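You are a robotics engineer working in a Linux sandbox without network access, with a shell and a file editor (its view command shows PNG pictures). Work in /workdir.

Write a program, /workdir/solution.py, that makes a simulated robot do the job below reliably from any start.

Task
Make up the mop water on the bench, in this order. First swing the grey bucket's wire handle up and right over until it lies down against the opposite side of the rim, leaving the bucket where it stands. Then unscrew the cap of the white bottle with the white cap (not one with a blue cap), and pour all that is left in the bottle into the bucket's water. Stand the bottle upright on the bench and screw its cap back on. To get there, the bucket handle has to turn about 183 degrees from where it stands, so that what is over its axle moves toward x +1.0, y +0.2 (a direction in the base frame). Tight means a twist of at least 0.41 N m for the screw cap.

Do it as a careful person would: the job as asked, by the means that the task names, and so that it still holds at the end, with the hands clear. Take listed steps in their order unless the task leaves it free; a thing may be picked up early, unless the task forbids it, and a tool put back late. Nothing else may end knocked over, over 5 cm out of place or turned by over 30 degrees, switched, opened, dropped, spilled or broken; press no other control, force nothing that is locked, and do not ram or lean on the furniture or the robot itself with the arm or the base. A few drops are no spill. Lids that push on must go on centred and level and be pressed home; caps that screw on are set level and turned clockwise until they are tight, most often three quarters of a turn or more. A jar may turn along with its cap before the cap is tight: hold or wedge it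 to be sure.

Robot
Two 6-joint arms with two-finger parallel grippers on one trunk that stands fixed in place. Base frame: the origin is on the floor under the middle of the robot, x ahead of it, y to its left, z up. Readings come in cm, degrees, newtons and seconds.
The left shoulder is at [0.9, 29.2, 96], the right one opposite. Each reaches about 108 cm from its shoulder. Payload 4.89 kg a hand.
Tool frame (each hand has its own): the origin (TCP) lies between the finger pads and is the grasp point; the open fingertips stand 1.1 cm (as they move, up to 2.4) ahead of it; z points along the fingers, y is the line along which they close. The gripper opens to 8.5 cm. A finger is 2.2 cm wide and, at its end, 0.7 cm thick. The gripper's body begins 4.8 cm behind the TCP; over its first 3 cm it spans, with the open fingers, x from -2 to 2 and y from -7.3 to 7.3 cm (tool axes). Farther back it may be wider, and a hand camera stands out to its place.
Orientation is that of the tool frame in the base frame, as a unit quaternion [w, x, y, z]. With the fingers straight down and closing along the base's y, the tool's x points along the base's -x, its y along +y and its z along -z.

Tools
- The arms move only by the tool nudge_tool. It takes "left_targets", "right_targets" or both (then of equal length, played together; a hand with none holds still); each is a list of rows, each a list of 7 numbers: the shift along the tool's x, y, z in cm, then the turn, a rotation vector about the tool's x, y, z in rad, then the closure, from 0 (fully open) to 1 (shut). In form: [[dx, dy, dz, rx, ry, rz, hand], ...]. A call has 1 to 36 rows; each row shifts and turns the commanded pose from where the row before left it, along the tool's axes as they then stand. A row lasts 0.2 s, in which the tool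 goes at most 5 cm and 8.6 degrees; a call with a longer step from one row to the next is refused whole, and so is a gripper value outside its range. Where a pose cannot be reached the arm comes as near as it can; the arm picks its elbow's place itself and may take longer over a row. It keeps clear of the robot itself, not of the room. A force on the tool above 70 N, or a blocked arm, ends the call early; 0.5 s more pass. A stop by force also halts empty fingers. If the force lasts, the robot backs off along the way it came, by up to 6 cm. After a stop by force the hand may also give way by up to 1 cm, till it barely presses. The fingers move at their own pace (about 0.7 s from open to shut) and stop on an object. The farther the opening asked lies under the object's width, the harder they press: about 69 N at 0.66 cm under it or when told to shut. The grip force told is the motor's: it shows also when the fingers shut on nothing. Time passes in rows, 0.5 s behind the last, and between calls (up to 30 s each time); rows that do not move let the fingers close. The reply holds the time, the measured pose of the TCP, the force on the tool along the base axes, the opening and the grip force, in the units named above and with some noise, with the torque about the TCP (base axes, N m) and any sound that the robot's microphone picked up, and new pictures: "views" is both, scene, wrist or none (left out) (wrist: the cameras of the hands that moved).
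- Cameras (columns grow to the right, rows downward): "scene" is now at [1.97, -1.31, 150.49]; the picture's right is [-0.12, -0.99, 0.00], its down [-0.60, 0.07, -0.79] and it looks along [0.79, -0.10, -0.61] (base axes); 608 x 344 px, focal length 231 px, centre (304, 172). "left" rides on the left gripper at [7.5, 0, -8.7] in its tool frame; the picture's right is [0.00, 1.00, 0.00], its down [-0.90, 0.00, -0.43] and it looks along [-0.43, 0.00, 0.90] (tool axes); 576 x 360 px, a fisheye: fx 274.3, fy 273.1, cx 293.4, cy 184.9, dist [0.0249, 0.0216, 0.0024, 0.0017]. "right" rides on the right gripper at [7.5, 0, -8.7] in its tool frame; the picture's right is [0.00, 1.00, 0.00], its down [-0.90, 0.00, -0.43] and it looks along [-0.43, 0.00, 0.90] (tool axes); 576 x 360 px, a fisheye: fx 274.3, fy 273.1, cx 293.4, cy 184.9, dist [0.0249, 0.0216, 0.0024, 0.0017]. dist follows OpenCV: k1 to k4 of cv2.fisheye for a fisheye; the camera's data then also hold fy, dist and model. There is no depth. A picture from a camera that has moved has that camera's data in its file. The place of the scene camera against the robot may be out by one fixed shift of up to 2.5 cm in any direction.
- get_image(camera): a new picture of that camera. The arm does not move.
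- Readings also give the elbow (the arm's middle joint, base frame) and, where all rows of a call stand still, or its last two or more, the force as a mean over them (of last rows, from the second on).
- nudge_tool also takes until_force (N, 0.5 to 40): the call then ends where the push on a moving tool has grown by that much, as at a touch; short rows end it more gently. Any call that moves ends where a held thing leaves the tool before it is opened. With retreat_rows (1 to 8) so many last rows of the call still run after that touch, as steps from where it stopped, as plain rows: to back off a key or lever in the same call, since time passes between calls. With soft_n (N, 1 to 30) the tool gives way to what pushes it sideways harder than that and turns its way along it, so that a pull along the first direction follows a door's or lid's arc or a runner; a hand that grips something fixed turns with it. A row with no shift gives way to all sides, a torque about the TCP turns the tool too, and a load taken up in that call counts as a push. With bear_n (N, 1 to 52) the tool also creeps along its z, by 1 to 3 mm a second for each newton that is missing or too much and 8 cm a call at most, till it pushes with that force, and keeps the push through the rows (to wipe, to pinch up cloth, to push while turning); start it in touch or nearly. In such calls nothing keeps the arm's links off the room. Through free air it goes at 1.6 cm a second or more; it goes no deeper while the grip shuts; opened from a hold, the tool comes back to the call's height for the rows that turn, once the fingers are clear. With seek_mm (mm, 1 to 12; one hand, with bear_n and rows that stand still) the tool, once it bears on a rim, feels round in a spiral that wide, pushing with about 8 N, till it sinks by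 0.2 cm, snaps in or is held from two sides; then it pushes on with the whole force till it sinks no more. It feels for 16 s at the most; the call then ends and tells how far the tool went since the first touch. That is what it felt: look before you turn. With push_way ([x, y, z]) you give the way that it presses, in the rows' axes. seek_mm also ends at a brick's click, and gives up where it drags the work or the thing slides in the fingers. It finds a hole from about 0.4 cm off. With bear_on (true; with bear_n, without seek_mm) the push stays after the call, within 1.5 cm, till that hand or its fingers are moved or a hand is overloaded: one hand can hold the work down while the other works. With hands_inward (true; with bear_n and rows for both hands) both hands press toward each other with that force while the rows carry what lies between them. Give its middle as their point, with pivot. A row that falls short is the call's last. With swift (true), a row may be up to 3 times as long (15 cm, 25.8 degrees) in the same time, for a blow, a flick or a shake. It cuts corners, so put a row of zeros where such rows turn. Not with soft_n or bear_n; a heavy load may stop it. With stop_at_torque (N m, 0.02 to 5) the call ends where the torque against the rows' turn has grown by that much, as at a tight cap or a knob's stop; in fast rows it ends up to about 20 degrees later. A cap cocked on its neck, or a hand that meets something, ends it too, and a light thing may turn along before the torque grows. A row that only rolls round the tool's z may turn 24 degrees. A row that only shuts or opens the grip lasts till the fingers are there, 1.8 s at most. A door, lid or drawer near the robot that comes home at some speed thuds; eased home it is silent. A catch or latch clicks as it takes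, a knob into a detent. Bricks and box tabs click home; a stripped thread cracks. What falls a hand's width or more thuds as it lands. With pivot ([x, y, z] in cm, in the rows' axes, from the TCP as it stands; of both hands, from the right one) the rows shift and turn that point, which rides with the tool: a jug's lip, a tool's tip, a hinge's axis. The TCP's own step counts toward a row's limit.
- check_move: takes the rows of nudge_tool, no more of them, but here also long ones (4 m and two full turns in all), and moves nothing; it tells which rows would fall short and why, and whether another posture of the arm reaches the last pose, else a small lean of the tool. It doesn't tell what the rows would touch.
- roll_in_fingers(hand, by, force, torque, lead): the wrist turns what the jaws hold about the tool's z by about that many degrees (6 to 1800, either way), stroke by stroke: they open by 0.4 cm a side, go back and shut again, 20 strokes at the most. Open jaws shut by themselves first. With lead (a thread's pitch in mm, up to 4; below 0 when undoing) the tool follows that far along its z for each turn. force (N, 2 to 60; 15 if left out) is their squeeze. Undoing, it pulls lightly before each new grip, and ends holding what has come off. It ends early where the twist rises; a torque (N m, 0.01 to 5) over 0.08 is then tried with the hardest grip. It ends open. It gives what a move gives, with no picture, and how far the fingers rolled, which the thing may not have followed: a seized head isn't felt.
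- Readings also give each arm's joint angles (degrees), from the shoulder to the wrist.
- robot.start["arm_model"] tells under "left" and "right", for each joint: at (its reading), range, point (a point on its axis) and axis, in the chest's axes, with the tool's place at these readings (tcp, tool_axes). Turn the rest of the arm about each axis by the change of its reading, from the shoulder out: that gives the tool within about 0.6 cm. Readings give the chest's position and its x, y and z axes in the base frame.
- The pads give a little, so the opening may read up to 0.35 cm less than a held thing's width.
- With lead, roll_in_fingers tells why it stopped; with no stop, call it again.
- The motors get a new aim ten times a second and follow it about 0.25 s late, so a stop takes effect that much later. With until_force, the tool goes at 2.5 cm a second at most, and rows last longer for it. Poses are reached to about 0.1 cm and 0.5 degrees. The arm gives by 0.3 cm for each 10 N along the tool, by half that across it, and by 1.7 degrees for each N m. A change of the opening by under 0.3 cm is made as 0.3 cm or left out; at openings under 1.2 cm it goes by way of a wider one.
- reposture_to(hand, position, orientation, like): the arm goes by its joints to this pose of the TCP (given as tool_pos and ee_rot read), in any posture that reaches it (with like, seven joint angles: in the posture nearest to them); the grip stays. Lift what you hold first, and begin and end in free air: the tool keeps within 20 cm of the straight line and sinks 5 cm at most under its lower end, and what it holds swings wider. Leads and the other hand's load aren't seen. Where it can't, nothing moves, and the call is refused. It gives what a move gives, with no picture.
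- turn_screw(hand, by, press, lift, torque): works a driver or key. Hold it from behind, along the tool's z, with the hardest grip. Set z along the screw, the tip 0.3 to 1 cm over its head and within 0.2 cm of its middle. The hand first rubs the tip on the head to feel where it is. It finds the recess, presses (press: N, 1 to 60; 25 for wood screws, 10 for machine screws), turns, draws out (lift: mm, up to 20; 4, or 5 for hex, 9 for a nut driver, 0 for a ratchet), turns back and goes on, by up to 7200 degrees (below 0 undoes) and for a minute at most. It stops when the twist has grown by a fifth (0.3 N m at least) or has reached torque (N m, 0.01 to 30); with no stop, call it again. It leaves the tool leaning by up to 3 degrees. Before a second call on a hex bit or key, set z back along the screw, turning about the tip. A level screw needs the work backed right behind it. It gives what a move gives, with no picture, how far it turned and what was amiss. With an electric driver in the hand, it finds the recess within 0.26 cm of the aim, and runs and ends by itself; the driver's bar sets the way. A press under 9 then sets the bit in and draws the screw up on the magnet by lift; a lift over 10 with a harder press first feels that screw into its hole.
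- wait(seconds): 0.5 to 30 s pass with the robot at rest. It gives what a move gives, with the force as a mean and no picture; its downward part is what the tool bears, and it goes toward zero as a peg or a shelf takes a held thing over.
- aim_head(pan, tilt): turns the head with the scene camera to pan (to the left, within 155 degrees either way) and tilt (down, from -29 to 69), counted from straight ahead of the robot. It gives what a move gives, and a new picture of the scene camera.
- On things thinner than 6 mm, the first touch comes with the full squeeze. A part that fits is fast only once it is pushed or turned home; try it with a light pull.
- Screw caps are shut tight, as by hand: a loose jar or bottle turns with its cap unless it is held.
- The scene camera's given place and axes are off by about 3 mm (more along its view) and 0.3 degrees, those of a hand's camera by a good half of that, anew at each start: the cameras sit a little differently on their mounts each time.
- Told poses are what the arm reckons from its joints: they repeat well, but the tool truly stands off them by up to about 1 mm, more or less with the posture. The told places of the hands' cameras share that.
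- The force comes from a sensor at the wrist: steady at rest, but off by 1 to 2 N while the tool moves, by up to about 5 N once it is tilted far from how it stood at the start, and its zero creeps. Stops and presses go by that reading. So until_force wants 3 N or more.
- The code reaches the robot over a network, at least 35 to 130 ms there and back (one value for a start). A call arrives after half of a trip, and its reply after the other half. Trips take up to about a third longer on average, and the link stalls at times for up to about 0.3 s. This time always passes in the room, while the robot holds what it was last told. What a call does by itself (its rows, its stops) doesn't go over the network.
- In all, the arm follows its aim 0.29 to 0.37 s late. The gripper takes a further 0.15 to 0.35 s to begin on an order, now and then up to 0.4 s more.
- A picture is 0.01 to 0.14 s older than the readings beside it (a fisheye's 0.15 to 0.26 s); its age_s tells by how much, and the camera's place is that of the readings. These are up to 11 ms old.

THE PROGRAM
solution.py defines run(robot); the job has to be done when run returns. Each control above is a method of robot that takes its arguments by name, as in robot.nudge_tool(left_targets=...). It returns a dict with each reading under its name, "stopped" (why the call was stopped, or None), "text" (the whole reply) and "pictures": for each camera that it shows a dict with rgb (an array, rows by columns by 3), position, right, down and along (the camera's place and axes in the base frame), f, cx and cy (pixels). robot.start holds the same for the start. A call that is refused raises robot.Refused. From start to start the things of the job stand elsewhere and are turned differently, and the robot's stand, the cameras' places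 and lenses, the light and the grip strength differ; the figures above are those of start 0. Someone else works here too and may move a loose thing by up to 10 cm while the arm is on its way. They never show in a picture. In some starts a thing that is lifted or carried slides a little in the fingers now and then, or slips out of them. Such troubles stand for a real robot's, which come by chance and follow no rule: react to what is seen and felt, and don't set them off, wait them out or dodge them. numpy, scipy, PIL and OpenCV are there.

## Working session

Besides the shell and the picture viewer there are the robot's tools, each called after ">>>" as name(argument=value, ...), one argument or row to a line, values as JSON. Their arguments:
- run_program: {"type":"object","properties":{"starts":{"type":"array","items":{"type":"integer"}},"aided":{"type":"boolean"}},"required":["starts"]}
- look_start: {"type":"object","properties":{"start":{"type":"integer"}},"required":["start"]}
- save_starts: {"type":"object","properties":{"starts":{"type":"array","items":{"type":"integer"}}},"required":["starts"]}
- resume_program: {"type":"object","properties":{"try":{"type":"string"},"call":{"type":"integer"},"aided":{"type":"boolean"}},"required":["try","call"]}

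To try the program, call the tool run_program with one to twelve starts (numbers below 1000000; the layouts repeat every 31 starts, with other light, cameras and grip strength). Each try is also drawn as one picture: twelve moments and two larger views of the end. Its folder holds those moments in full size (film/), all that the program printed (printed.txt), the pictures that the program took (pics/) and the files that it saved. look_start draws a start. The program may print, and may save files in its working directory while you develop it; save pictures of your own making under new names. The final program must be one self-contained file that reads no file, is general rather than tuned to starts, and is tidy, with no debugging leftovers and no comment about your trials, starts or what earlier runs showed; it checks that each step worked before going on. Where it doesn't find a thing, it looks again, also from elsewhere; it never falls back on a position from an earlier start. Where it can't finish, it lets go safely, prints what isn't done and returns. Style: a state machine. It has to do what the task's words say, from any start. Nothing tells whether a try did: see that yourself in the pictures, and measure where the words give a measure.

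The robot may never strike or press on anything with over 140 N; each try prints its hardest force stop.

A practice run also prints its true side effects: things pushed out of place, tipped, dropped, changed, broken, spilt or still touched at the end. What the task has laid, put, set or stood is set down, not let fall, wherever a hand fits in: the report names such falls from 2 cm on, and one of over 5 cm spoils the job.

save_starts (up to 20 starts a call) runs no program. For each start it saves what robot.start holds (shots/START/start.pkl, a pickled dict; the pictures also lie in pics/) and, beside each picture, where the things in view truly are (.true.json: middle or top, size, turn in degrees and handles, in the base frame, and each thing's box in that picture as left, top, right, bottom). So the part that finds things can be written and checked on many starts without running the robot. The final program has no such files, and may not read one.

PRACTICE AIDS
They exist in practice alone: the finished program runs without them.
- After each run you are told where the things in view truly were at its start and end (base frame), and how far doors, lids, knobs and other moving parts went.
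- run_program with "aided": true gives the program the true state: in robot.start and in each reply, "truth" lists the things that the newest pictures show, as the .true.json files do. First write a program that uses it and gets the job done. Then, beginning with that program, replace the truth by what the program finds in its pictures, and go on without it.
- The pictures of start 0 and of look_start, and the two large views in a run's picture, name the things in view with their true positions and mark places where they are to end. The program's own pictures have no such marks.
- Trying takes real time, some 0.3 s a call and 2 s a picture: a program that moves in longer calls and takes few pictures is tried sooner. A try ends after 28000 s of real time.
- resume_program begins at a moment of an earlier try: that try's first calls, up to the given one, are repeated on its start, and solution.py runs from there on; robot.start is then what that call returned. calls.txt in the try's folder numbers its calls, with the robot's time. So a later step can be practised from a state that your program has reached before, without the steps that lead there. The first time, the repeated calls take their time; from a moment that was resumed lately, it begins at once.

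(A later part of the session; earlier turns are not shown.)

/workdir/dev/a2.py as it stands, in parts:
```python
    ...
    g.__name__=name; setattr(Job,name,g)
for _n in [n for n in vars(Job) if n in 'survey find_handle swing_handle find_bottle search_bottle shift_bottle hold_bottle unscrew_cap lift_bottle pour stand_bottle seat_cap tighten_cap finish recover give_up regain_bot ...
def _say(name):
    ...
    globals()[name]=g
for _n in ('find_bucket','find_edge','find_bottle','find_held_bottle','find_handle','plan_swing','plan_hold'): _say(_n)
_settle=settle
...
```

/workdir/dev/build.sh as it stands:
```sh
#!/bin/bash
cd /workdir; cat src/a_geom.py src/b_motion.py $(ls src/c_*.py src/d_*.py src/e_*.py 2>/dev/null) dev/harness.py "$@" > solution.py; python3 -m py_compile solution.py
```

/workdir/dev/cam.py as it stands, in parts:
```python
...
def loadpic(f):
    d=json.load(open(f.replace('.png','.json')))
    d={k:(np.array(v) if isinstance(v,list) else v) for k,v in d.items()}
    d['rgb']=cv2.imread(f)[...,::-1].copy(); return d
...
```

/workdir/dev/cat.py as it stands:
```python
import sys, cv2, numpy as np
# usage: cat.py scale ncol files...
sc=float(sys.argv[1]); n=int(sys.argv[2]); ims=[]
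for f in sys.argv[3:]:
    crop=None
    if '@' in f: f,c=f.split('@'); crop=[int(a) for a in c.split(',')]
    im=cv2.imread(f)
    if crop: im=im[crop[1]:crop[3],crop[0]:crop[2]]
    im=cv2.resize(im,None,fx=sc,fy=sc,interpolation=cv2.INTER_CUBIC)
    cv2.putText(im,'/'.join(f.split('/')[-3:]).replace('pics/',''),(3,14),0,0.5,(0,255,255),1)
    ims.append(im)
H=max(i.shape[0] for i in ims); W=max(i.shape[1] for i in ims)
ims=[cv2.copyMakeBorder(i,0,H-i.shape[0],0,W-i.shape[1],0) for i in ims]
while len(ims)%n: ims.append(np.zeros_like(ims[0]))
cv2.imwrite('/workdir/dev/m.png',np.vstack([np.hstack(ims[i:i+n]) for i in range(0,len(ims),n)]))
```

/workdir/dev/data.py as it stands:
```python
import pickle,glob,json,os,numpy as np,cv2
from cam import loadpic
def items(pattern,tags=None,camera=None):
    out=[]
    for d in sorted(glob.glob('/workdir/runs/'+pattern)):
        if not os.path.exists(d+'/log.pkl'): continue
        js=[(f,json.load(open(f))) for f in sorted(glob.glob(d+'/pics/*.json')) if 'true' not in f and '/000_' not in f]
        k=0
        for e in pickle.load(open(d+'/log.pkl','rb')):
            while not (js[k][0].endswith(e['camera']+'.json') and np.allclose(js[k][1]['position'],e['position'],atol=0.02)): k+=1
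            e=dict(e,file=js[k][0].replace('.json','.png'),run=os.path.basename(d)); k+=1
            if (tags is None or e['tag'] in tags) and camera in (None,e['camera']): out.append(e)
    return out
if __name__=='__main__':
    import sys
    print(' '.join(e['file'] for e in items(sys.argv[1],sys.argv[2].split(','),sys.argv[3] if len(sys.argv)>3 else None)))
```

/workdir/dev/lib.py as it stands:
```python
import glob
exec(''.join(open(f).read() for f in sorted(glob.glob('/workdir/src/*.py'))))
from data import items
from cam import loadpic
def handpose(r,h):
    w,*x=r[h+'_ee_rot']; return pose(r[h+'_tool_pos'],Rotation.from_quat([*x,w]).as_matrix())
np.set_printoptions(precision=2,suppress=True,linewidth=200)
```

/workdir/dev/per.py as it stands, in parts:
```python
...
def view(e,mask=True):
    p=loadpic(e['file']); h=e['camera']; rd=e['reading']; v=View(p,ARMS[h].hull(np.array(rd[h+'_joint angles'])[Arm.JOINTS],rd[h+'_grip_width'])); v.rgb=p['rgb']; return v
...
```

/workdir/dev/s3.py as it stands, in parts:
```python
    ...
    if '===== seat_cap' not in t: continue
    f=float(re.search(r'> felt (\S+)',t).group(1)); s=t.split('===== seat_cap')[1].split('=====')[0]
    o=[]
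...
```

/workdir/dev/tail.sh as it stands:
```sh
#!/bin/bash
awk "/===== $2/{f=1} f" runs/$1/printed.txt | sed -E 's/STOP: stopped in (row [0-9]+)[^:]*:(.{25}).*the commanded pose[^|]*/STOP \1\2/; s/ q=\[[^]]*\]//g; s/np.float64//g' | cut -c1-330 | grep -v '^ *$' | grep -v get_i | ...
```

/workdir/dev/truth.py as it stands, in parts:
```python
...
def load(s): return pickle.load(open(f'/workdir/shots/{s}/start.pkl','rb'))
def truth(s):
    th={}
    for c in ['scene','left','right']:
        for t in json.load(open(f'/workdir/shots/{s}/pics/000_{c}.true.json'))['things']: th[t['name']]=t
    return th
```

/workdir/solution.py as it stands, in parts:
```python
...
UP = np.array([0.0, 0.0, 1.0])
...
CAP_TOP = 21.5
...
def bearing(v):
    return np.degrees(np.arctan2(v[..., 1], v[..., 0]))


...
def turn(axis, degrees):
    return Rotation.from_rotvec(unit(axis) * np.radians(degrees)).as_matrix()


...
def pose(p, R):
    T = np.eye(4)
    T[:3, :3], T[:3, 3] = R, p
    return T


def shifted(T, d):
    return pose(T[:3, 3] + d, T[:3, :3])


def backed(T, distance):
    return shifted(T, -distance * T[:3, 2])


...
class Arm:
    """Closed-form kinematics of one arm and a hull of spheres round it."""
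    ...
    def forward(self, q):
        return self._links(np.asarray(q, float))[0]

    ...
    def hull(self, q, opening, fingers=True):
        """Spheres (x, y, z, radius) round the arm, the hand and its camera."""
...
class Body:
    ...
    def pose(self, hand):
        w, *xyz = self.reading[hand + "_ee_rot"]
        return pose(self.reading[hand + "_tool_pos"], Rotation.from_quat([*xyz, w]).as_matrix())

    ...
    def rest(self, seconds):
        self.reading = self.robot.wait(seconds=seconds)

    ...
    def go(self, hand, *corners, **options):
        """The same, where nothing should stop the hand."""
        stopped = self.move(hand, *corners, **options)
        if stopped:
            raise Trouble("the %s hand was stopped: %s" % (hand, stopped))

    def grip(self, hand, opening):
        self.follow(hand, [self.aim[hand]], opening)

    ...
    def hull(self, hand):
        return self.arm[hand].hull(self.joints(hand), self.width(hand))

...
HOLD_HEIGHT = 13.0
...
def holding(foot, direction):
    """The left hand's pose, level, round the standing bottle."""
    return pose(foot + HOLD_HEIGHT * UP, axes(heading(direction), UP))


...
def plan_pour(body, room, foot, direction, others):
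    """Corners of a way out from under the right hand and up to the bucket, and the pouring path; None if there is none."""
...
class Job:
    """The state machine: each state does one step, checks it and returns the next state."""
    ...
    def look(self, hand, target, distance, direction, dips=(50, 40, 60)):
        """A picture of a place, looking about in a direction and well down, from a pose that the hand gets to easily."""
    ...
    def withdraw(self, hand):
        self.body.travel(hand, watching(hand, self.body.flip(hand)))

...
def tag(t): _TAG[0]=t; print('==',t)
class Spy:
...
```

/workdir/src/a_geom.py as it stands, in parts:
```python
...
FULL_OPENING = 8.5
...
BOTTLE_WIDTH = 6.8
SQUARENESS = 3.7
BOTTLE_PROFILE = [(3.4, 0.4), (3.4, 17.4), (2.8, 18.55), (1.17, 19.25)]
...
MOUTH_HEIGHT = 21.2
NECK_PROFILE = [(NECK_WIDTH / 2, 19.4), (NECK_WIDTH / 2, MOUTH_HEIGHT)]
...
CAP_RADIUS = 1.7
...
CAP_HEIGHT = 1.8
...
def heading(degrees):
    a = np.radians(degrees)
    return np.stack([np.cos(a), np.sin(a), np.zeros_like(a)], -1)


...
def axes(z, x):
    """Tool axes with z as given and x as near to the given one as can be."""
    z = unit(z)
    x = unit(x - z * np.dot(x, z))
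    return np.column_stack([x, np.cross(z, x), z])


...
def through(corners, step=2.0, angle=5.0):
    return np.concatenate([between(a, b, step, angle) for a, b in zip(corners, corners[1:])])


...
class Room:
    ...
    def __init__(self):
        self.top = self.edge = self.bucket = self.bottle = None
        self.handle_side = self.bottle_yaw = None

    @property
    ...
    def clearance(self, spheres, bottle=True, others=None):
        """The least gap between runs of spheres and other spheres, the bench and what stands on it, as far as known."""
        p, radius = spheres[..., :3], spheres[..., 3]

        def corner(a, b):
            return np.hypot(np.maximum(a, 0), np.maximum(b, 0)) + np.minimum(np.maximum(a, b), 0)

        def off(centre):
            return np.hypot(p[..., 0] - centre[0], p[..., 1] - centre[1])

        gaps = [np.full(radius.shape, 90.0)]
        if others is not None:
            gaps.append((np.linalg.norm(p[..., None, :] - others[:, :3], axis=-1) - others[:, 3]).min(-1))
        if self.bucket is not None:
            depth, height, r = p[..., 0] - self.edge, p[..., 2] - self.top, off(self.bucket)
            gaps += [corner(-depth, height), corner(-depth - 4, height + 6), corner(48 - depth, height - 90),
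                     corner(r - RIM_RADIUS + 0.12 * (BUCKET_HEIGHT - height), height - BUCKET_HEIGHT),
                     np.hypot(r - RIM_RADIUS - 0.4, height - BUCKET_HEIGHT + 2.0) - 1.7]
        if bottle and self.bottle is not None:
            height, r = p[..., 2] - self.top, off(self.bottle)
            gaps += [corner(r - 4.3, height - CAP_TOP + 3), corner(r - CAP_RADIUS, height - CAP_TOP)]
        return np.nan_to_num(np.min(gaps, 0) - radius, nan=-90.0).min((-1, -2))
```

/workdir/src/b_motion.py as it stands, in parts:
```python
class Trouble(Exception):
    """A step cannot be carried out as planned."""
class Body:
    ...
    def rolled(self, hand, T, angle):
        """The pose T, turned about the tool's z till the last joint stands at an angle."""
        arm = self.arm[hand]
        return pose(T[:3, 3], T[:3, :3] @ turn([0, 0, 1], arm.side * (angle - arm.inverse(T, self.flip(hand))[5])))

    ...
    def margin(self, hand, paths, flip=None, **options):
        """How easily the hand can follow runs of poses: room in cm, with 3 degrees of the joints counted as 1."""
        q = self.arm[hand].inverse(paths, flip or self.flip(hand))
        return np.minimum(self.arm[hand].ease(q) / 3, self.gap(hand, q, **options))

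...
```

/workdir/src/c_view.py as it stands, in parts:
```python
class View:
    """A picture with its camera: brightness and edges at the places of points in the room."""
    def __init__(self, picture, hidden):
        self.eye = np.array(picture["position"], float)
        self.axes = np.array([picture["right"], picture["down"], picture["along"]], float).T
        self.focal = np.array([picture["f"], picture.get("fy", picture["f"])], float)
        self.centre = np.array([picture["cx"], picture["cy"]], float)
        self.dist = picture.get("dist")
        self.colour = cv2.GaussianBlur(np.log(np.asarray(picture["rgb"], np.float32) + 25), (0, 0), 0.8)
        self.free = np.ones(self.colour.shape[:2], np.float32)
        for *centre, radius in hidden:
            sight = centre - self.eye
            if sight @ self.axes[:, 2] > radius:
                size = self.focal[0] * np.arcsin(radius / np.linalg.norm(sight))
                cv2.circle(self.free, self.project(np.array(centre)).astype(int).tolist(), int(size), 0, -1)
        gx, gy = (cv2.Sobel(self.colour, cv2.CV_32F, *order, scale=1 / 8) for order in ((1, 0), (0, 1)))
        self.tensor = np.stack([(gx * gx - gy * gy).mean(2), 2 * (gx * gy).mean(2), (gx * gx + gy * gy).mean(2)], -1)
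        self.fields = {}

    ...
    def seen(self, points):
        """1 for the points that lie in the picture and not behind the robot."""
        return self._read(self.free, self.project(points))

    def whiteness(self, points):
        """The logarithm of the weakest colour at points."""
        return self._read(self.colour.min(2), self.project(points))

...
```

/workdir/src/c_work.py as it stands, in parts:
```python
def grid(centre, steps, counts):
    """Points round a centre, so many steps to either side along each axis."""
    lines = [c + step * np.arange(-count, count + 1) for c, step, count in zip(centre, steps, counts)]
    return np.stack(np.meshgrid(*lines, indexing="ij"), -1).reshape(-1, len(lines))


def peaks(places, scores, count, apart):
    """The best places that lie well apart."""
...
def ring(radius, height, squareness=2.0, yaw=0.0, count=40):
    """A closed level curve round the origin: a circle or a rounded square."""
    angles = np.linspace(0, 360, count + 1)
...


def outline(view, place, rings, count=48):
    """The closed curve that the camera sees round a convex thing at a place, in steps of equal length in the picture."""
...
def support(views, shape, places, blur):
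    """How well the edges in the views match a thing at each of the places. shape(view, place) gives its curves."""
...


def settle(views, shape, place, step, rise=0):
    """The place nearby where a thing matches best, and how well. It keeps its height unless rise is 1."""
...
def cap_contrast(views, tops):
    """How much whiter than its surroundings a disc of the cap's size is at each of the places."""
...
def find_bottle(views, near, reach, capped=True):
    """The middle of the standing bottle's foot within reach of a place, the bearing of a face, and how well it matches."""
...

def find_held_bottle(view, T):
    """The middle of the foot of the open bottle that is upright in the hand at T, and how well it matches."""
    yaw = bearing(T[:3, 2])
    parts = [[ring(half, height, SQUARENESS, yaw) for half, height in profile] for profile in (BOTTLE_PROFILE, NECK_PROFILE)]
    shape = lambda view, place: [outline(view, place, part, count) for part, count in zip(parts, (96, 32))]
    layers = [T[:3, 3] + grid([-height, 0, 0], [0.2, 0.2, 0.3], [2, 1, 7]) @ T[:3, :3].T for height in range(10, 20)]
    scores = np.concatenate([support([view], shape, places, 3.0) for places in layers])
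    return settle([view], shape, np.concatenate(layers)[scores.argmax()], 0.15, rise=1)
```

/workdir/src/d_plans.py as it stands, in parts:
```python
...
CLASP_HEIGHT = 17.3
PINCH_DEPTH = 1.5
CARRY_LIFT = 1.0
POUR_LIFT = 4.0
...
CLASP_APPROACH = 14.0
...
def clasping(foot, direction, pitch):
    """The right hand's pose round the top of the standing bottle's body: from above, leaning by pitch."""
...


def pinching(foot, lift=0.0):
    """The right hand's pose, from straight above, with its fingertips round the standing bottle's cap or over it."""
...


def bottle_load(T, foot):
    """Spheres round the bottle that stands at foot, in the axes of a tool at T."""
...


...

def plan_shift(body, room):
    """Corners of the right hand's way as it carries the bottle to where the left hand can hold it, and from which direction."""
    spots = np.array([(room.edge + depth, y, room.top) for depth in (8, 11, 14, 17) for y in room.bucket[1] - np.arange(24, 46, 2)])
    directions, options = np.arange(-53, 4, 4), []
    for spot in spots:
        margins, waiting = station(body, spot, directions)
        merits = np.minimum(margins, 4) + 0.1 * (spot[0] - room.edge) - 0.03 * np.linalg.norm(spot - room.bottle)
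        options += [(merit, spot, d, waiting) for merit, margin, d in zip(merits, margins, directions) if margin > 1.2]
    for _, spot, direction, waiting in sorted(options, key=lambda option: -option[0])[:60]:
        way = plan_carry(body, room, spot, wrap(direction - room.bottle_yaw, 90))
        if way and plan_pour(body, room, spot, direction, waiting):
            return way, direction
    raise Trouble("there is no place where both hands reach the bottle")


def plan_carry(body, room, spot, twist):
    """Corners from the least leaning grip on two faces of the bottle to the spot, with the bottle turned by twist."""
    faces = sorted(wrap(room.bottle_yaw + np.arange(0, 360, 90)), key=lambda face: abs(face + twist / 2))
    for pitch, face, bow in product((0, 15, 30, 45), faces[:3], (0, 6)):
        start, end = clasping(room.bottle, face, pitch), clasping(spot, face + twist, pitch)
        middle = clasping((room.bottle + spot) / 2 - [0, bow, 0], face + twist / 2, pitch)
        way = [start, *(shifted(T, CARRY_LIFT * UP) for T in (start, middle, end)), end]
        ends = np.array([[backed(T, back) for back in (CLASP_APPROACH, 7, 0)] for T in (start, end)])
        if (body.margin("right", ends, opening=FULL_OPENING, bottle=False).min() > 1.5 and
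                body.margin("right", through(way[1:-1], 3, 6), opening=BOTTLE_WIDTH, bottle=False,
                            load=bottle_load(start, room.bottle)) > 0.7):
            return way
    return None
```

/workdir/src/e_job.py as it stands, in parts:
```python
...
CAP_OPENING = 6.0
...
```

View /workdir/dev/m.png

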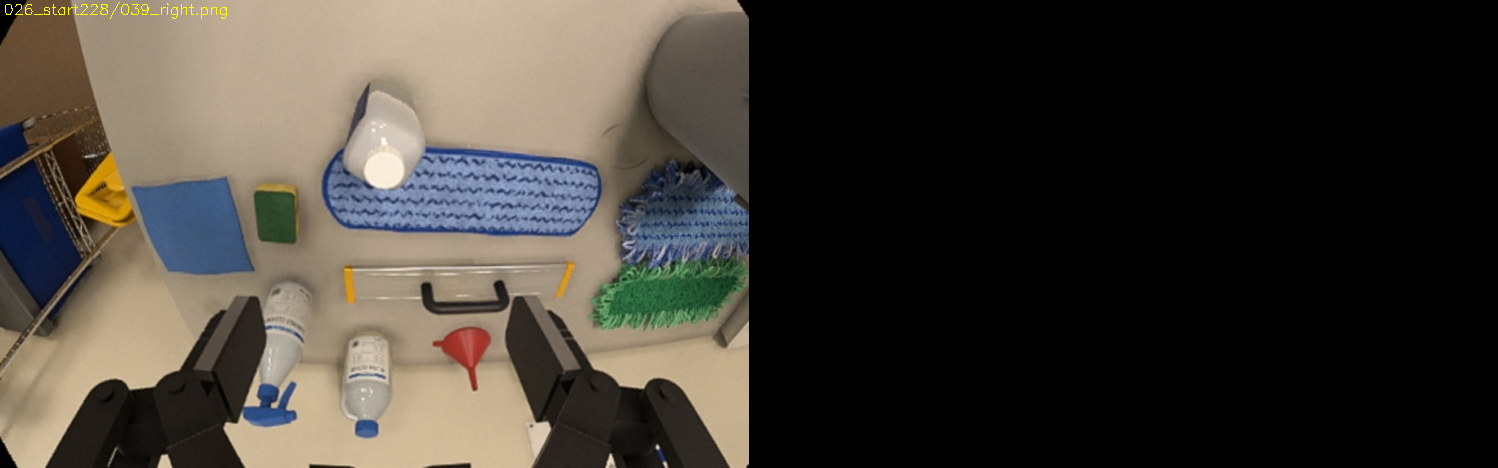

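```bash
cd /workdir && cat > dev/resume.py <<'E'
"""usage: resume.py RUN STATE extra.py [K=V ...]  -> builds solution.py with SNAP; prints the call to resume at"""
import sys,re,subprocess,numpy as np
from numpy import array
run,state,extra=sys.argv[1:4]
t=open(f'/workdir/runs/{run}/printed.txt').read().split('===== '+state)[0]
last=lambda name,text=t: eval(re.findall(r'> %s (.*)'%name,text)[-1].replace('np.float64','').replace('np.int64',''))
call=int(re.findall(r'#(\d+) ',t)[-1])
S=dict(bucket=last('find_bucket')[0].tolist(),edge=float(last('find_edge')),side=float(last('find_handle')[0]),state=state)
if '> felt' in t:
    S['cap_top']=float(re.findall(r'> felt (\S+)',t)[0])
    b=last('find_bottle',t.split('===== lift_bottle')[0]); S['bottle']=b[0].tolist(); S['yaw']=float(b[1])
    h=t.split('===== hold_bottle')[-1].split('=====')[0]
    S['q']=eval(re.findall(r' Lx.*q=(\[[^]]*\])',h)[-1]); S['p']=eval(re.findall(r' Lx\d+ p=(\[[^]]*\])',h)[-1])
for kv in sys.argv[4:]: k,v=kv.split('='); S[k]=eval(v)
open('/workdir/dev/snap.py','w').write('SNAP=%r\n'%S+'''
def restore(job):
    S=SNAP; r=job.room; b=job.body
    r.bucket=np.array(S['bucket']); r.edge=S['edge']; r.handle_side=job.goal_side=S['side']; r.top=r.bucket[2]; job.done.add('swung')
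    job.cap_top=S['cap_top']; r.top=job.cap_top-CAP_TOP; r.bottle=np.array([*S['bottle'][:2],r.top]); r.bottle_yaw=S['yaw']
    job.direction=float(bearing(b.arm['left'].forward(np.array(S['q'])[Arm.JOINTS])[:3,2])); job.stand=holding(np.array([*S['p'][:2],r.top]),job.direction)
    job.cap_off=True; b.opening['left']=b.opening['right']=0.0
    if S['state'] in('stand_bottle','seat_cap','pour'):
        job.way,job.path=plan_pour(b,r,job.stand[:3,3]-HOLD_HEIGHT*UP,job.direction,b.hull('right')); job.lifted=S['state']!='seat_cap'
    if S['state'] in('stand_bottle','seat_cap'): job.done.add('poured')
''')
subprocess.run(['/workdir/dev/build.sh','dev/a2.py','dev/snap.py',extra]); print('call',call)
E
cat > dev/e11.py <<'E'
def run(robot):
    r=Spy(robot,verbose=False); j=Job(r); restore(j); b=j.body; room=j.room
    T=shifted(j.way[0],SNAP['h']*UP) if SNAP.get('near') else shifted(j.way[1],SNAP['h']*UP)
    T=pose(T[:3,3],T[:3,:3]@turn([0,1,0],SNAP.get('ty',0))@turn([0,0,1],SNAP.get('tz',0)))
    b.go('left',j.way[2],shifted(j.way[1],SNAP['h']*UP),T,step=2.5,angle=5); b.grip('left',8.5); b.rest(1)
    room.bottle=np.array([*T[:2,3],room.top]); b.go('left',backed(b.aim['left'],12),step=1.5); j.withdraw('left')
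    tag('lost')
    for d,dips,dist,h in ((0,(65,55,45),30,21.5),(0,(60,50),50,12),(30,(70,60),45,4),(-30,(70,60),35,4),(0,(75,65),40,4)):
        j.look('right',room.bottle+h*UP,dist,d,dips)
    print(room.bottle,[ (k,v['centre'],v['yaw'],v['tilt']) for k,v in r.truth.items() if 'bottle' in k])
    print(' '*3000)
E
python3 dev/resume.py 026_start228 stand_bottle dev/e11.py h=4 ty=10
```

```text
call 73
```

>>> resume_program(
  try="026_start228",
  call=73,
  aided=true,
)

```text
start 228: the program crashed; ended at 221 s after 1 calls; force stops 0; side effects: flask neutral tipped; flask neutral/cap is still touched; picture: runs/028_start228/film.png
truly, at the start (base frame, cm): bucket handle middle [63.4, 9.0, 109.8], turned to 93.0 degrees (shut 93.0, open -93.0); neutral cleaner bottle middle [74.3, -28.1, 96.6], turned 62.0 degrees; bucket middle [64.1, 22.3, 99.2], turned -3.0 degrees; pad bench top top [92.3, 15.0, 86.0], turned -90.0 degrees
truly, at the end (base frame, cm): bucket handle middle [64.9, 35.5, 109.8], turned to -93.0 degrees (shut 93.0, open -93.0); neutral cleaner bottle middle [76.5, -27.5, 90.0], turned 54.0 degrees; bucket middle [64.1, 22.3, 99.2], turned -3.0 degrees; pad bench top top [92.3, 15.0, 86.0], turned -90.0 degrees; screw cap middle [74.3, -28.1, 116.7], turned -120.0 degrees; damp mop pad middle [88.0, -14.0, 86.5], its own corners [[81.9, 5.9, 86.5], [80.6, -33.5, 86.5], [94.1, -33.9, 86.5], [95.4, 5.4, 86.5]], 100% lying open; sponge middle [91.0, -45.0, 87.6]; spray head middle [110.6, -45.0, 101.0], turned -70.0 degrees; glove drawer middle [69.0, -40.7, 71.9], slid to 0.0 (shut 0.0, open 40.0)
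truly, parts that move: bucket handle turns from 93 (shut) to -93 (open) degrees: 93 at the start, -93 to 93 on the way, -93 at the end; brush drawer slides from 0 (shut) to 400 (open) mm: 0 at the start, 0 to 0 on the way, 0 at the end; trigger turns from 0 (shut) to 20 (open) degrees: -0 at the start, -0 to -0 on the way, -0 at the end; glove drawer slides from 0 (shut) to 400 (open) mm: 0 at the start, 0 to 0 on the way, 0 at the end
Traceback (most recent call last):
  File "solution.py", line 1302, in run
    b.go('left',j.way[2],shifted(j.way[1],SNAP['h']*UP),T,step=2.5,angle=5); b.grip('left',8.5); b.rest(1)
    ~~~~^^^^^^^^^^^^^^^^^^^^^^^^^^^^^^^^^^^^^^^^^^^^^^^^^^^^^^^^^^^^^^^^^^^
  File "solution.py", line 322, in go
    raise Trouble("the %s hand was stopped: %s" % (hand, stopped))
<run_path>.Trouble: the left hand was stopped: stopped in row 30 (left hand): the held thing left the tool; the commanded pose is now the measured one
```

```bash
cd /workdir && sed -i "s/    b.go('left',j.way\[2\],shifted(j.way\[1\],SNAP\['h'\]\*UP),T,step=2.5,angle=5); b.grip('left',8.5); b.rest(1)/    b.opening['left']=SNAP.get('w',0); print(b.move('left',j.way[2],shifted(j.way[1],SNAP['h']*UP),T,step=2.5,angle=5),b.width('left'),b.reading['left_grip_force']); b.grip('left',8.5); b.rest(1)/" dev/e11.py && python3 dev/resume.py 026_start228 stand_bottle dev/e11.py h=3 w=5.9
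```

```text
call 73
```

>>> resume_program(
  try="026_start228",
  call=73,
  aided=true,
)

```text
start 228: the program ran to its end; ended at 257 s after 21 calls; force stops 0; side effects: flask neutral/cap is still touched; picture: runs/029_start228/film.png
truly, at the start (base frame, cm): bucket handle middle [63.4, 9.0, 109.8], turned to 93.0 degrees (shut 93.0, open -93.0); neutral cleaner bottle middle [74.3, -28.1, 96.6], turned 62.0 degrees; bucket middle [64.1, 22.3, 99.2], turned -3.0 degrees; pad bench top top [92.3, 15.0, 86.0], turned -90.0 degrees
truly, at the end (base frame, cm): bucket handle middle [64.9, 35.5, 109.8], turned to -93.0 degrees (shut 93.0, open -93.0); neutral cleaner bottle middle [65.2, -19.2, 96.6], turned 54.0 degrees; bucket middle [64.1, 22.3, 99.2], turned -3.0 degrees; pad bench top top [92.3, 15.0, 86.0], turned -90.0 degrees; screw cap middle [62.2, -18.9, 118.7], turned -121.0 degrees; damp mop pad middle [88.0, -14.0, 86.5], its own corners [[81.9, 5.9, 86.5], [80.6, -33.5, 86.5], [94.1, -33.9, 86.5], [95.4, 5.4, 86.5]], 100% lying open
truly, parts that move: bucket handle turns from 93 (shut) to -93 (open) degrees: 93 at the start, -93 to 93 on the way, -93 at the end; trigger turns from 0 (shut) to 20 (open) degrees: -0 at the start, -0 to -0 on the way, -0 at the end; glove drawer slides from 0 (shut) to 400 (open) mm: 0 at the start, 0 to 0 on the way, 0 at the end
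```

```bash
cd /workdir && grep -v '^ *$' runs/029_start228/printed.txt | cut -c1-260; cd dev; python3 cat.py 0.9 3 $(python3 data.py 029_start228 lost)
```

```text
None 6.59 64.0
== lost
[ 64.91 -18.87  86.  ] [('neutral cleaner bottle', [65.2, -19.2, 96.6], 54.0, 0)]
```

View /workdir/dev/m.png

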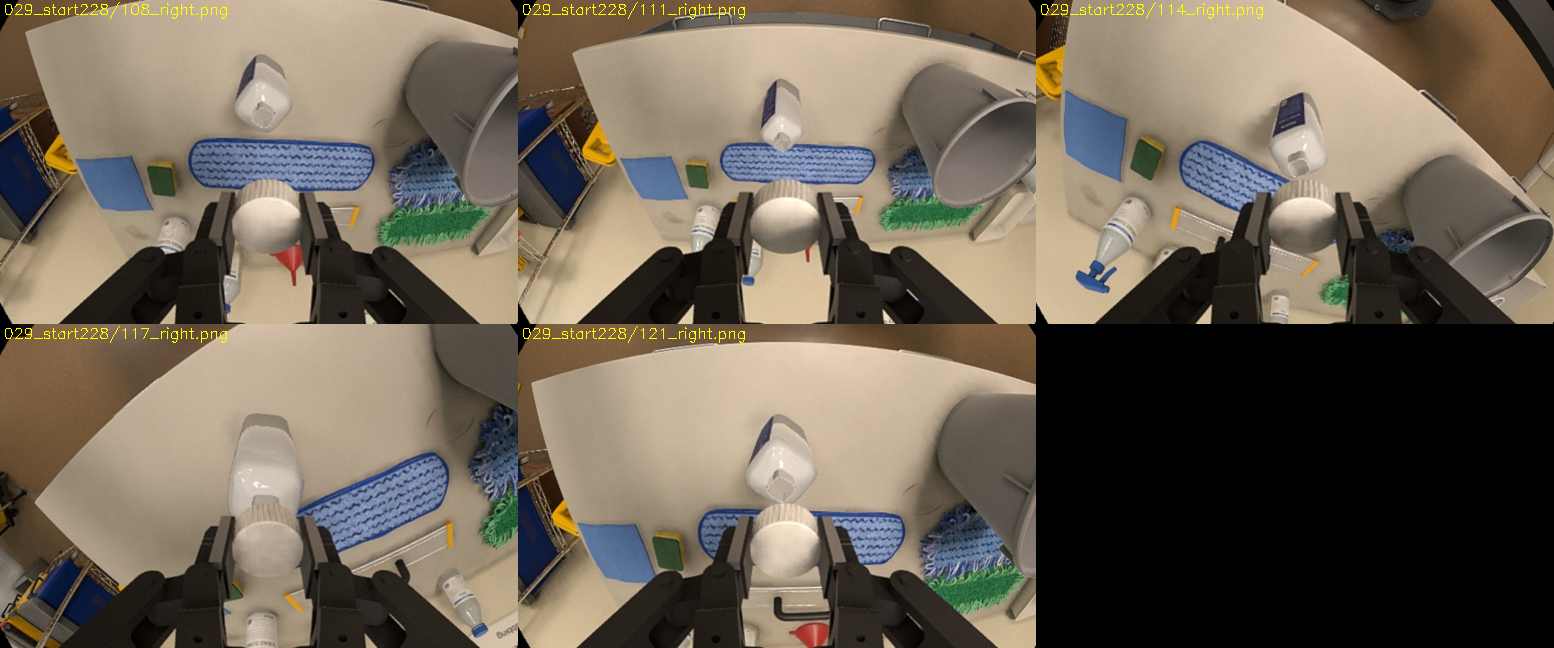

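```bash
cd /workdir && python3 dev/resume.py 026_start228 stand_bottle dev/e11.py h=3 w=0
```

```text
call 73
```

>>> resume_program(
  try="026_start228",
  call=73,
  aided=true,
)

```text
start 228: the program ran to its end; ended at 257 s after 21 calls; force stops 0; side effects: flask neutral tipped; flask neutral/cap is still touched; picture: runs/030_start228/film.png
truly, at the start (base frame, cm): bucket handle middle [63.4, 9.0, 109.8], turned to 93.0 degrees (shut 93.0, open -93.0); neutral cleaner bottle middle [74.3, -28.1, 96.6], turned 62.0 degrees; bucket middle [64.1, 22.3, 99.2], turned -3.0 degrees; pad bench top top [92.3, 15.0, 86.0], turned -90.0 degrees
truly, at the end (base frame, cm): bucket handle middle [64.9, 35.5, 109.8], turned to -93.0 degrees (shut 93.0, open -93.0); neutral cleaner bottle middle [76.9, -27.7, 90.0], turned 54.0 degrees; bucket middle [64.1, 22.3, 99.2], turned -3.0 degrees; pad bench top top [92.3, 15.0, 86.0], turned -90.0 degrees; screw cap middle [62.3, -18.8, 118.7], turned -121.0 degrees; damp mop pad middle [88.0, -14.0, 86.5], its own corners [[81.9, 5.9, 86.5], [80.6, -33.5, 86.5], [94.1, -33.9, 86.5], [95.4, 5.4, 86.5]], 100% lying open
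truly, parts that move: bucket handle turns from 93 (shut) to -93 (open) degrees: 93 at the start, -93 to 93 on the way, -93 at the end; trigger turns from 0 (shut) to 20 (open) degrees: -0 at the start, -0 to -0 on the way, -0 at the end; glove drawer slides from 0 (shut) to 400 (open) mm: 0 at the start, 0 to 0 on the way, 0 at the end
```

```bash
cd /workdir && grep -v '^ *$' runs/030_start228/printed.txt | cut -c1-260; cd dev; python3 cat.py 0.9 3 $(python3 data.py 030_start228 lost)
```

```text
None 6.62 64.4
== lost
[ 64.91 -18.87  86.  ] [('neutral cleaner bottle', [76.9, -27.7, 90.0], 54.0, 86)]
```

View /workdir/dev/m.png

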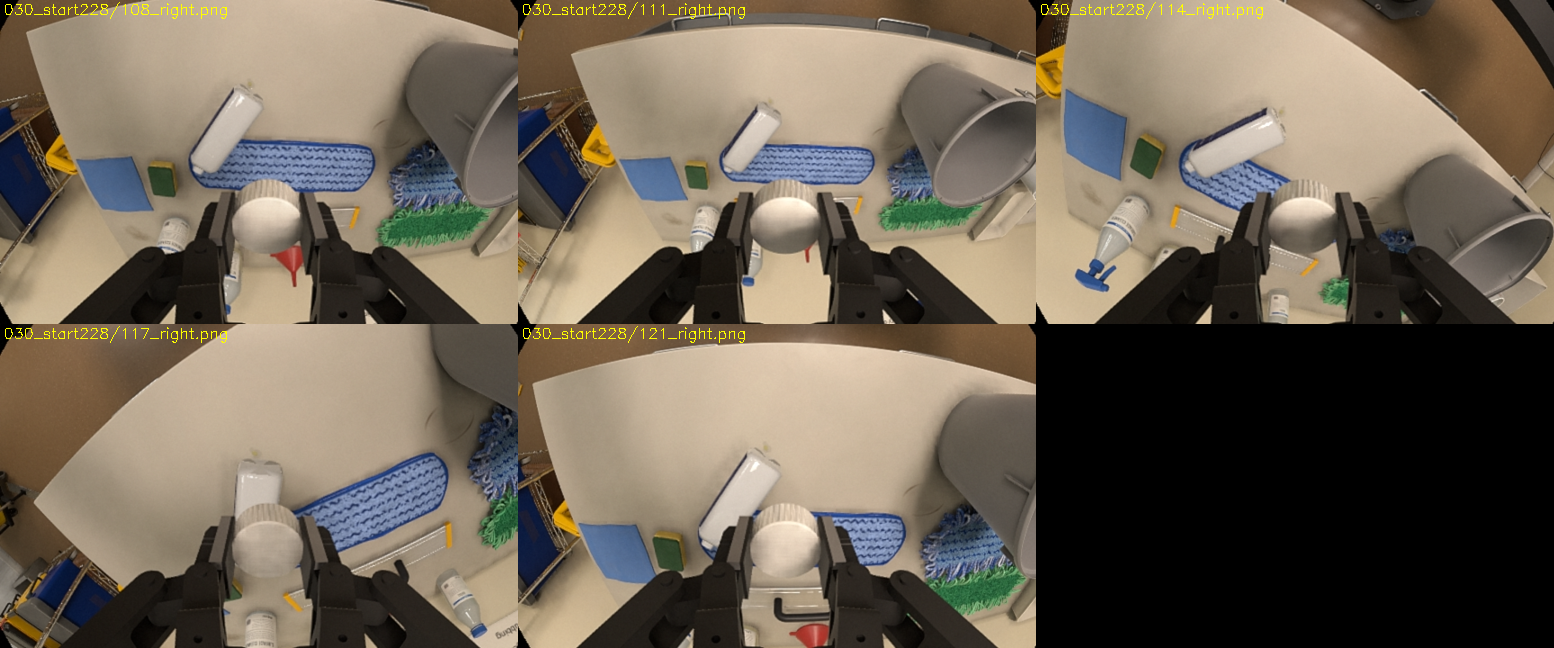

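```bash
cd /workdir && python3 - <<'E'
import re
p='src/c_work.py'; s=open(p).read()
s=s.replace('''def find_held_bottle(view, T):
    """The middle of the foot of the open bottle that is upright in the hand at T, and how well it matches."""
    yaw = bearing(T[:3, 2])
    parts = [[ring(half, height, SQUARENESS, yaw) for half, height in profile] for profile in (BOTTLE_PROFILE, NECK_PROFILE)]
    shape = lambda view, place: [outline(view, place, part, count) for part, count in zip(parts, (96, 32))]
''','''def posed_bottle_shape(T):
    """The outlines of the open bottle's body and neck, with its foot and axes at T."""
    parts = [[ring(half, height, SQUARENESS) @ T[:3, :3].T + T[:3, 3] for half, height in profile]
             for profile in (BOTTLE_PROFILE, NECK_PROFILE)]
    return lambda view, place: [outline(view, place, part, count) for part, count in zip(parts, (96, 32))]


def lying(middle, yaw):
    """The foot and axes of the bottle that lies on a face over a place, with its mouth toward the bearing yaw."""
    return pose(middle + BOTTLE_WIDTH / 2 * UP - MOUTH_HEIGHT / 2 * heading(yaw), axes(heading(yaw), -UP))


def find_fallen_bottle(views, near, reach):
    """The place under the middle of the lying bottle, the bearing of its mouth, and how well it matches."""
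    shape = lambda yaw: posed_bottle_shape(lying(np.zeros(3), yaw))
    guesses, found = [], []
    for tile, yaw in product(grid(near, [13.5] * 3, [round(reach / 13.5)] * 2 + [0]), range(0, 360, 8)):
        places = grid(tile, [0.9] * 3, [7, 7, 0])
        scores = support(views, shape(yaw), places, 3.0)
        guesses.append((scores.max(), places[scores.argmax()], yaw))
    for _, place, yaw in sorted(guesses, key=lambda guess: -guess[0])[:8]:
        for spread in (3, 1):
            fits = [(*settle(views, shape(angle), place, 0.3), angle) for angle in (yaw - spread, yaw, yaw + spread)]
            place, score, yaw = max(fits, key=lambda fit: fit[1])
        found.append((place, yaw, score))
    return max(found, key=lambda fit: fit[2])


def find_held_bottle(view, T):
    """The middle of the foot of the open bottle that is upright in the hand at T, and how well it matches."""
    shape = posed_bottle_shape(pose(np.zeros(3), turn(UP, bearing(T[:3, 2]))))
''')
open(p,'w').write(s)
E
cd dev; cat > s4.py <<'E'
from lib import *
import sys,time,pickle
start=pickle.load(open(glob.glob('/workdir/shots/*/start.pkl')[0],'rb')); arm=Arm(start,'right')
for e in items(sys.argv[1],sys.argv[2].split(','),'right'):
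    r=e['reading']; q=np.array(r['right_joint angles'])[Arm.JOINTS]
    v=View(loadpic(e['file']),arm.hull(q,r['right_grip_width'])); t=e['truth'].get('neutral cleaner bottle')
    near=np.array([*eval(sys.argv[3]),86.]); t0=time.time()
    a=find_bottle([v],near,20,False); t1=time.time(); b=find_fallen_bottle([v],near,20)
    print(e['run'],e['file'][-13:-10],t and (t['centre'],t['yaw'],t['tilt']),'| stand',a[0][:2],a[1],round(a[2],2),'| lie',b[0][:2],b[1],round(b[2],2),round(t1-t0,1),round(time.time()-t1,1))
E
python3 s4.py '029*' lost 65,-19; python3 s4.py '030*' lost 65,-19
```

```text
029_start228 108 ([65.2, -19.2, 96.6], 54.0, 0) | stand [ 65.24 -19.08] 55.5 0.43 | lie [82.72 -4.6 ] 260 0.32 0.2 1.4
029_start228 111 ([65.2, -19.2, 96.6], 54.0, 0) | stand [ 65.19 -19.15] 55.5 0.43 | lie [84.92 -0.67] 102 0.27 0.2 1.7
029_start228 114 ([65.2, -19.2, 96.6], 54.0, 0) | stand [ 65.2  -19.12] 55.5 0.49 | lie [ 82.6  -24.98] 268 0.29 0.2 1.5
029_start228 117 ([65.2, -19.2, 96.6], 54.0, 0) | stand [ 64.86 -18.77] 60.0 0.29 | lie [83.5  -4.16] 90 0.34 0.2 1.4
029_start228 121 ([65.2, -19.2, 96.6], 54.0, 0) | stand [ 65.29 -19.07] 55.5 0.41 | lie [84.27 -3.47] 81 0.27 0.2 1.6
030_start228 108 ([76.9, -27.7, 90.0], 54.0, 86) | stand [ 77.02 -35.58] -9.0 0.27 | lie [ 77.96 -28.48] 325 0.45 0.2 1.6
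030_start228 111 ([76.9, -27.7, 90.0], 54.0, 86) | stand [ 74.87 -37.  ] -4.5 0.25 | lie [ 79.13 -29.18] 325 0.41 0.2 1.5
030_start228 114 ([76.9, -27.7, 90.0], 54.0, 86) | stand [ 76.04 -38.11] -4.5 0.24 | lie [ 78.77 -28.97] 326 0.42 0.2 1.6
030_start228 117 ([76.9, -27.7, 90.0], 54.0, 86) | stand [73.82 -5.17] 64.5 0.15 | lie [83.53 -4.16] 90 0.34 0.3 1.7
030_start228 121 ([76.9, -27.7, 90.0], 54.0, 86) | stand [74.09 -5.89] -9.0 0.21 | lie [ 78.11 -28.49] 325 0.36 0.2 1.6
```

```bash
cd /workdir && cp -r src src_v026 && python3 - <<'E'
def edit(p,*pairs):
    s=open(p).read()
    for a,b in pairs:
        assert s.count(a)==1,(p,a,s.count(a))
        s=s.replace(a,b)
    open(p,'w').write(s)

edit('src/a_geom.py',
('''        self.top = self.edge = self.bucket = self.bottle = None
        self.handle_side = self.bottle_yaw = None
''','''        self.top = self.edge = self.bucket = self.bottle = self.cap = None
        self.handle_side = self.bottle_yaw = None
        self.fallen = False
'''),
('''            gaps += [corner(r - 4.3, height - CAP_TOP + 3), corner(r - CAP_RADIUS, height - CAP_TOP)]
''','''            blocks = [(CAP_TOP / 2, BOTTLE_WIDTH)] if self.fallen else [(4.3, CAP_TOP - 3), (CAP_RADIUS, CAP_TOP)]
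            gaps += [corner(r - wide, height - tall) for wide, tall in blocks]
        if self.cap is not None:
            gaps.append(corner(off(self.cap) - CAP_RADIUS, p[..., 2] - self.top - CAP_HEIGHT))
'''))

edit('src/c_work.py',
('''        scores = support(views, shape(yaw), places, 3.0)
''','''        scores = support(views, shape(yaw), places, 3.0) - darkness(views, places + (lying(np.zeros(3), yaw) @ [0, 0, 19, 1])[:3])
'''),
('''def find_fallen_bottle(''','''def darkness(views, points):
    """How much darker than most of the picture the points are, up to 0.3."""
    return np.mean([np.clip(view.usual - view.whiteness(points), 0, 0.3) for view in views], 0)


def find_fallen_bottle('''))
open('src/c_work.py','a').write('''

def find_cap(views, near, reach):
    """The place of the loose cap on the bench within reach of a place, and how well it matches."""
    top, low = ring(CAP_RADIUS - 0.02, CAP_HEIGHT - 0.15, count=24), ring(CAP_RADIUS, 0, count=24)
    shape = lambda view, place: [top, outline(view, place, [top, low], 24)]
    places = grid(near, [0.3] * 3, [int(reach / 0.3)] * 2 + [0])
    scores = cap_contrast(views, places + CAP_HEIGHT * UP) + support(views, lambda *_: [top], places, 1.0)
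    found = [settle(views, shape, place, 0.15) for place in peaks(places, scores, 6, 1.5)]
    return max(((place, score + 0.3 * cap_contrast(views, place[None] + CAP_HEIGHT * UP)[0]) for place, score in found),
               key=lambda fit: fit[1])


def clutter(views, spots):
    """How far from bare the bench looks round each of the spots: 0 to 1."""
    patches = spots[:, None] + np.concatenate([ring(radius, 0, count=24) for radius in (1, 3, 5, 7)])
    return np.min([np.where(view.seen(patches).min(1) > 0.5, np.ptp(view.whiteness(patches), axis=1), 1) for view in views], 0)
''')
edit('src/c_view.py',
('''        self.free = np.ones(''','''        self.usual = np.median(self.colour.min(2))
        self.free = np.ones('''))

edit('src/d_plans.py',
('''PINCH_DEPTH = 1.5
''','''RAISE_HEIGHT = 15.3
PINCH_DEPTH = 1.5
ON_BENCH = CAP_HEIGHT - CAP_TOP
'''),
('''def plan_shift(body, room):
    """Corners of the right hand's way as it carries the bottle to where the left hand can hold it, and from which direction."""
    spots = np.array([(room.edge + depth, y, room.top) for depth in (8, 11, 14, 17) for y in room.bucket[1] - np.arange(24, 46, 2)])
    directions, options = np.arange(-53, 4, 4), []
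    for spot in spots:
''','''def bench_spots(room, asides):
    """Places near the bench's front edge, so far to the right of the bucket, and clear of a loose cap."""
    spots = np.array([(room.edge + depth, room.bucket[1] - aside, room.top) for depth in (8, 11, 14, 17) for aside in asides])
    return spots if room.cap is None else spots[np.linalg.norm(spots - room.cap, axis=1) > 13]


def stations(body, room):
    """Places and directions at which both hands reach the bottle, the best first, each with the waiting right arm's hull."""
    directions, options = np.arange(-53, 4, 4), []
    for spot in bench_spots(room, range(24, 46, 2)):
'''),
('''    for _, spot, direction, waiting in sorted(options, key=lambda option: -option[0])[:60]:
''','''    return [option[1:] for option in sorted(options, key=lambda option: -option[0])[:60]]


def plan_shift(body, room):
    """Corners of the right hand's way as it carries the bottle to where the left hand can hold it, and from which direction."""
    for spot, direction, waiting in stations(body, room):
'''),
('''        ends = np.array([[backed(T, back) for back in (CLASP_APPROACH, 7, 0)] for T in (start, end)])
        if (body.margin("right", ends, opening=FULL_OPENING, bottle=False).min() > 1.5 and
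                body.margin("right", through(way[1:-1], 3, 6), opening=BOTTLE_WIDTH, bottle=False,
                            load=bottle_load(start, room.bottle)) > 0.7):
            return way
    return None
''','''        if can_carry(body, way, bottle_load(start, room.bottle)):
            return way
    return None


def can_carry(body, way, load):
    """Whether the right hand gets to both ends of a way, and along it with a load."""
    ends = np.array([[backed(T, back) for back in (CLASP_APPROACH, 7, 0)] for T in (way[0], way[-1])])
    return (body.margin("right", ends, opening=FULL_OPENING, bottle=False).min() > 0.8 and
            body.margin("right", through(way[1:-1], 3, 6), opening=BOTTLE_WIDTH, bottle=False, load=load) > 0.7)


def plan_raise(body, room):
    """Corners of the right hand's way as it takes the fallen bottle aslant, lifts it, turns it upright and stands it."""
    for (spot, direction, _), pitch, quarter in product(stations(body, room)[::3], (50, 65), (0, 90, -90)):
        grip = shifted(clasping(np.zeros(3), 0, pitch), [-1.0, 0, RAISE_HEIGHT - CLASP_HEIGHT])
        start, end = lying(room.bottle, room.bottle_yaw) @ grip, pose(spot, turn(UP, direction + quarter)) @ grip
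        high = shifted(end, POUR_LIFT * UP)
        way = [start, shifted(start, (high[2, 3] - start[2, 3]) * UP), high, end]
        if can_carry(body, way, bottle_load(end, spot)):
            return way
    raise Trouble("the right hand finds no way to stand the fallen bottle up")


def plan_reach(body, place):
    """The angle of the last joint that leaves the right hand most room as it comes down to a cap on the bench; else None."""
    angles = np.arange(-150, 151, 30)
    paths = np.array([[body.rolled("right", pinching(place, ON_BENCH + lift), angle) for lift in (18, 12, 6, 2)] for angle in angles])
    margins = np.minimum(body.margin("right", paths, opening=CAP_OPENING, fingers=False), 3) - np.abs(angles) / 300
    return angles[margins.argmax()] if margins.max() > 0.3 else None


def plan_parking(body, room, views):
    """A bare place for the cap, well away from the bottle, and the angle of the last joint there."""
    spots = bench_spots(room, range(22, 66, 3))
    merits = np.minimum(np.linalg.norm(spots - room.bottle, axis=1), 24) - 0.2 * spots[:, 1] - 30 * clutter(views, spots)
    for spot in spots[np.argsort(-merits)]:
        angle = plan_reach(body, spot)
        if angle is not None:
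            return spot, angle
    raise Trouble("there is no place to put the cap down")
'''))
E
grep -n "1.5 and" src_v026/d_plans.py; cd dev; python3 s4.py '029*' lost 65,-19; python3 s4.py '030*' lost 65,-19; cat p7.py | head -40
```

```text
167:        if (body.margin("right", ends, opening=FULL_OPENING, bottle=False).min() > 1.5 and
029_start228 108 ([65.2, -19.2, 96.6], 54.0, 0) | stand [ 65.24 -19.08] 55.5 0.43 | lie [83.37 -4.28] 88 0.34 0.2 4.6
029_start228 111 ([65.2, -19.2, 96.6], 54.0, 0) | stand [ 65.19 -19.15] 55.5 0.43 | lie [83.31 -4.18] 90 0.29 0.2 4.6
029_start228 114 ([65.2, -19.2, 96.6], 54.0, 0) | stand [ 65.2  -19.12] 55.5 0.49 | lie [ 82.59 -24.98] 268 0.29 0.2 4.7
029_start228 117 ([65.2, -19.2, 96.6], 54.0, 0) | stand [ 64.86 -18.77] 60.0 0.29 | lie [83.49 -4.16] 90 0.34 0.3 4.8
029_start228 121 ([65.2, -19.2, 96.6], 54.0, 0) | stand [ 65.29 -19.07] 55.5 0.41 | lie [83.44 -4.44] 88 0.28 0.2 4.8
030_start228 108 ([76.9, -27.7, 90.0], 54.0, 86) | stand [ 77.02 -35.58] -9.0 0.27 | lie [ 77.96 -28.48] 325 0.45 0.2 4.7
030_start228 111 ([76.9, -27.7, 90.0], 54.0, 86) | stand [ 74.87 -37.  ] -4.5 0.25 | lie [ 79.13 -29.18] 325 0.41 0.2 4.7
030_start228 114 ([76.9, -27.7, 90.0], 54.0, 86) | stand [ 76.04 -38.11] -4.5 0.24 | lie [ 78.77 -28.97] 326 0.42 0.2 4.9
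030_start228 117 ([76.9, -27.7, 90.0], 54.0, 86) | stand [73.82 -5.17] 64.5 0.15 | lie [83.49 -4.16] 90 0.34 0.2 4.7
030_start228 121 ([76.9, -27.7, 90.0], 54.0, 86) | stand [74.09 -5.89] -9.0 0.21 | lie [ 78.11 -28.49] 325 0.36 0.2 4.6
from p1 import *
rng=np.random.default_rng(int(sys.argv[1])); bad=0
for k in range(62):
    s=k%31; r=true_room(Room,s)
    which='bottle' if k<40 else 'bucket'
    while True:
        d=heading(rng.uniform(0,360))*rng.uniform(6,10); p=getattr(r,which)+d
        other=r.bucket if which=='bottle' else r.bottle
        if p[0]>r.edge+(4.5 if which=='bottle' else 10) and np.linalg.norm(p-other)>19.5: break
    setattr(r,which,p); r.bottle_yaw=rng.uniform(0,90)
    ok,o=test(s,r,which=='bucket')
    if not ok or 'pitch 0' not in o and 'spot' in o: print(which,ok,o)
```

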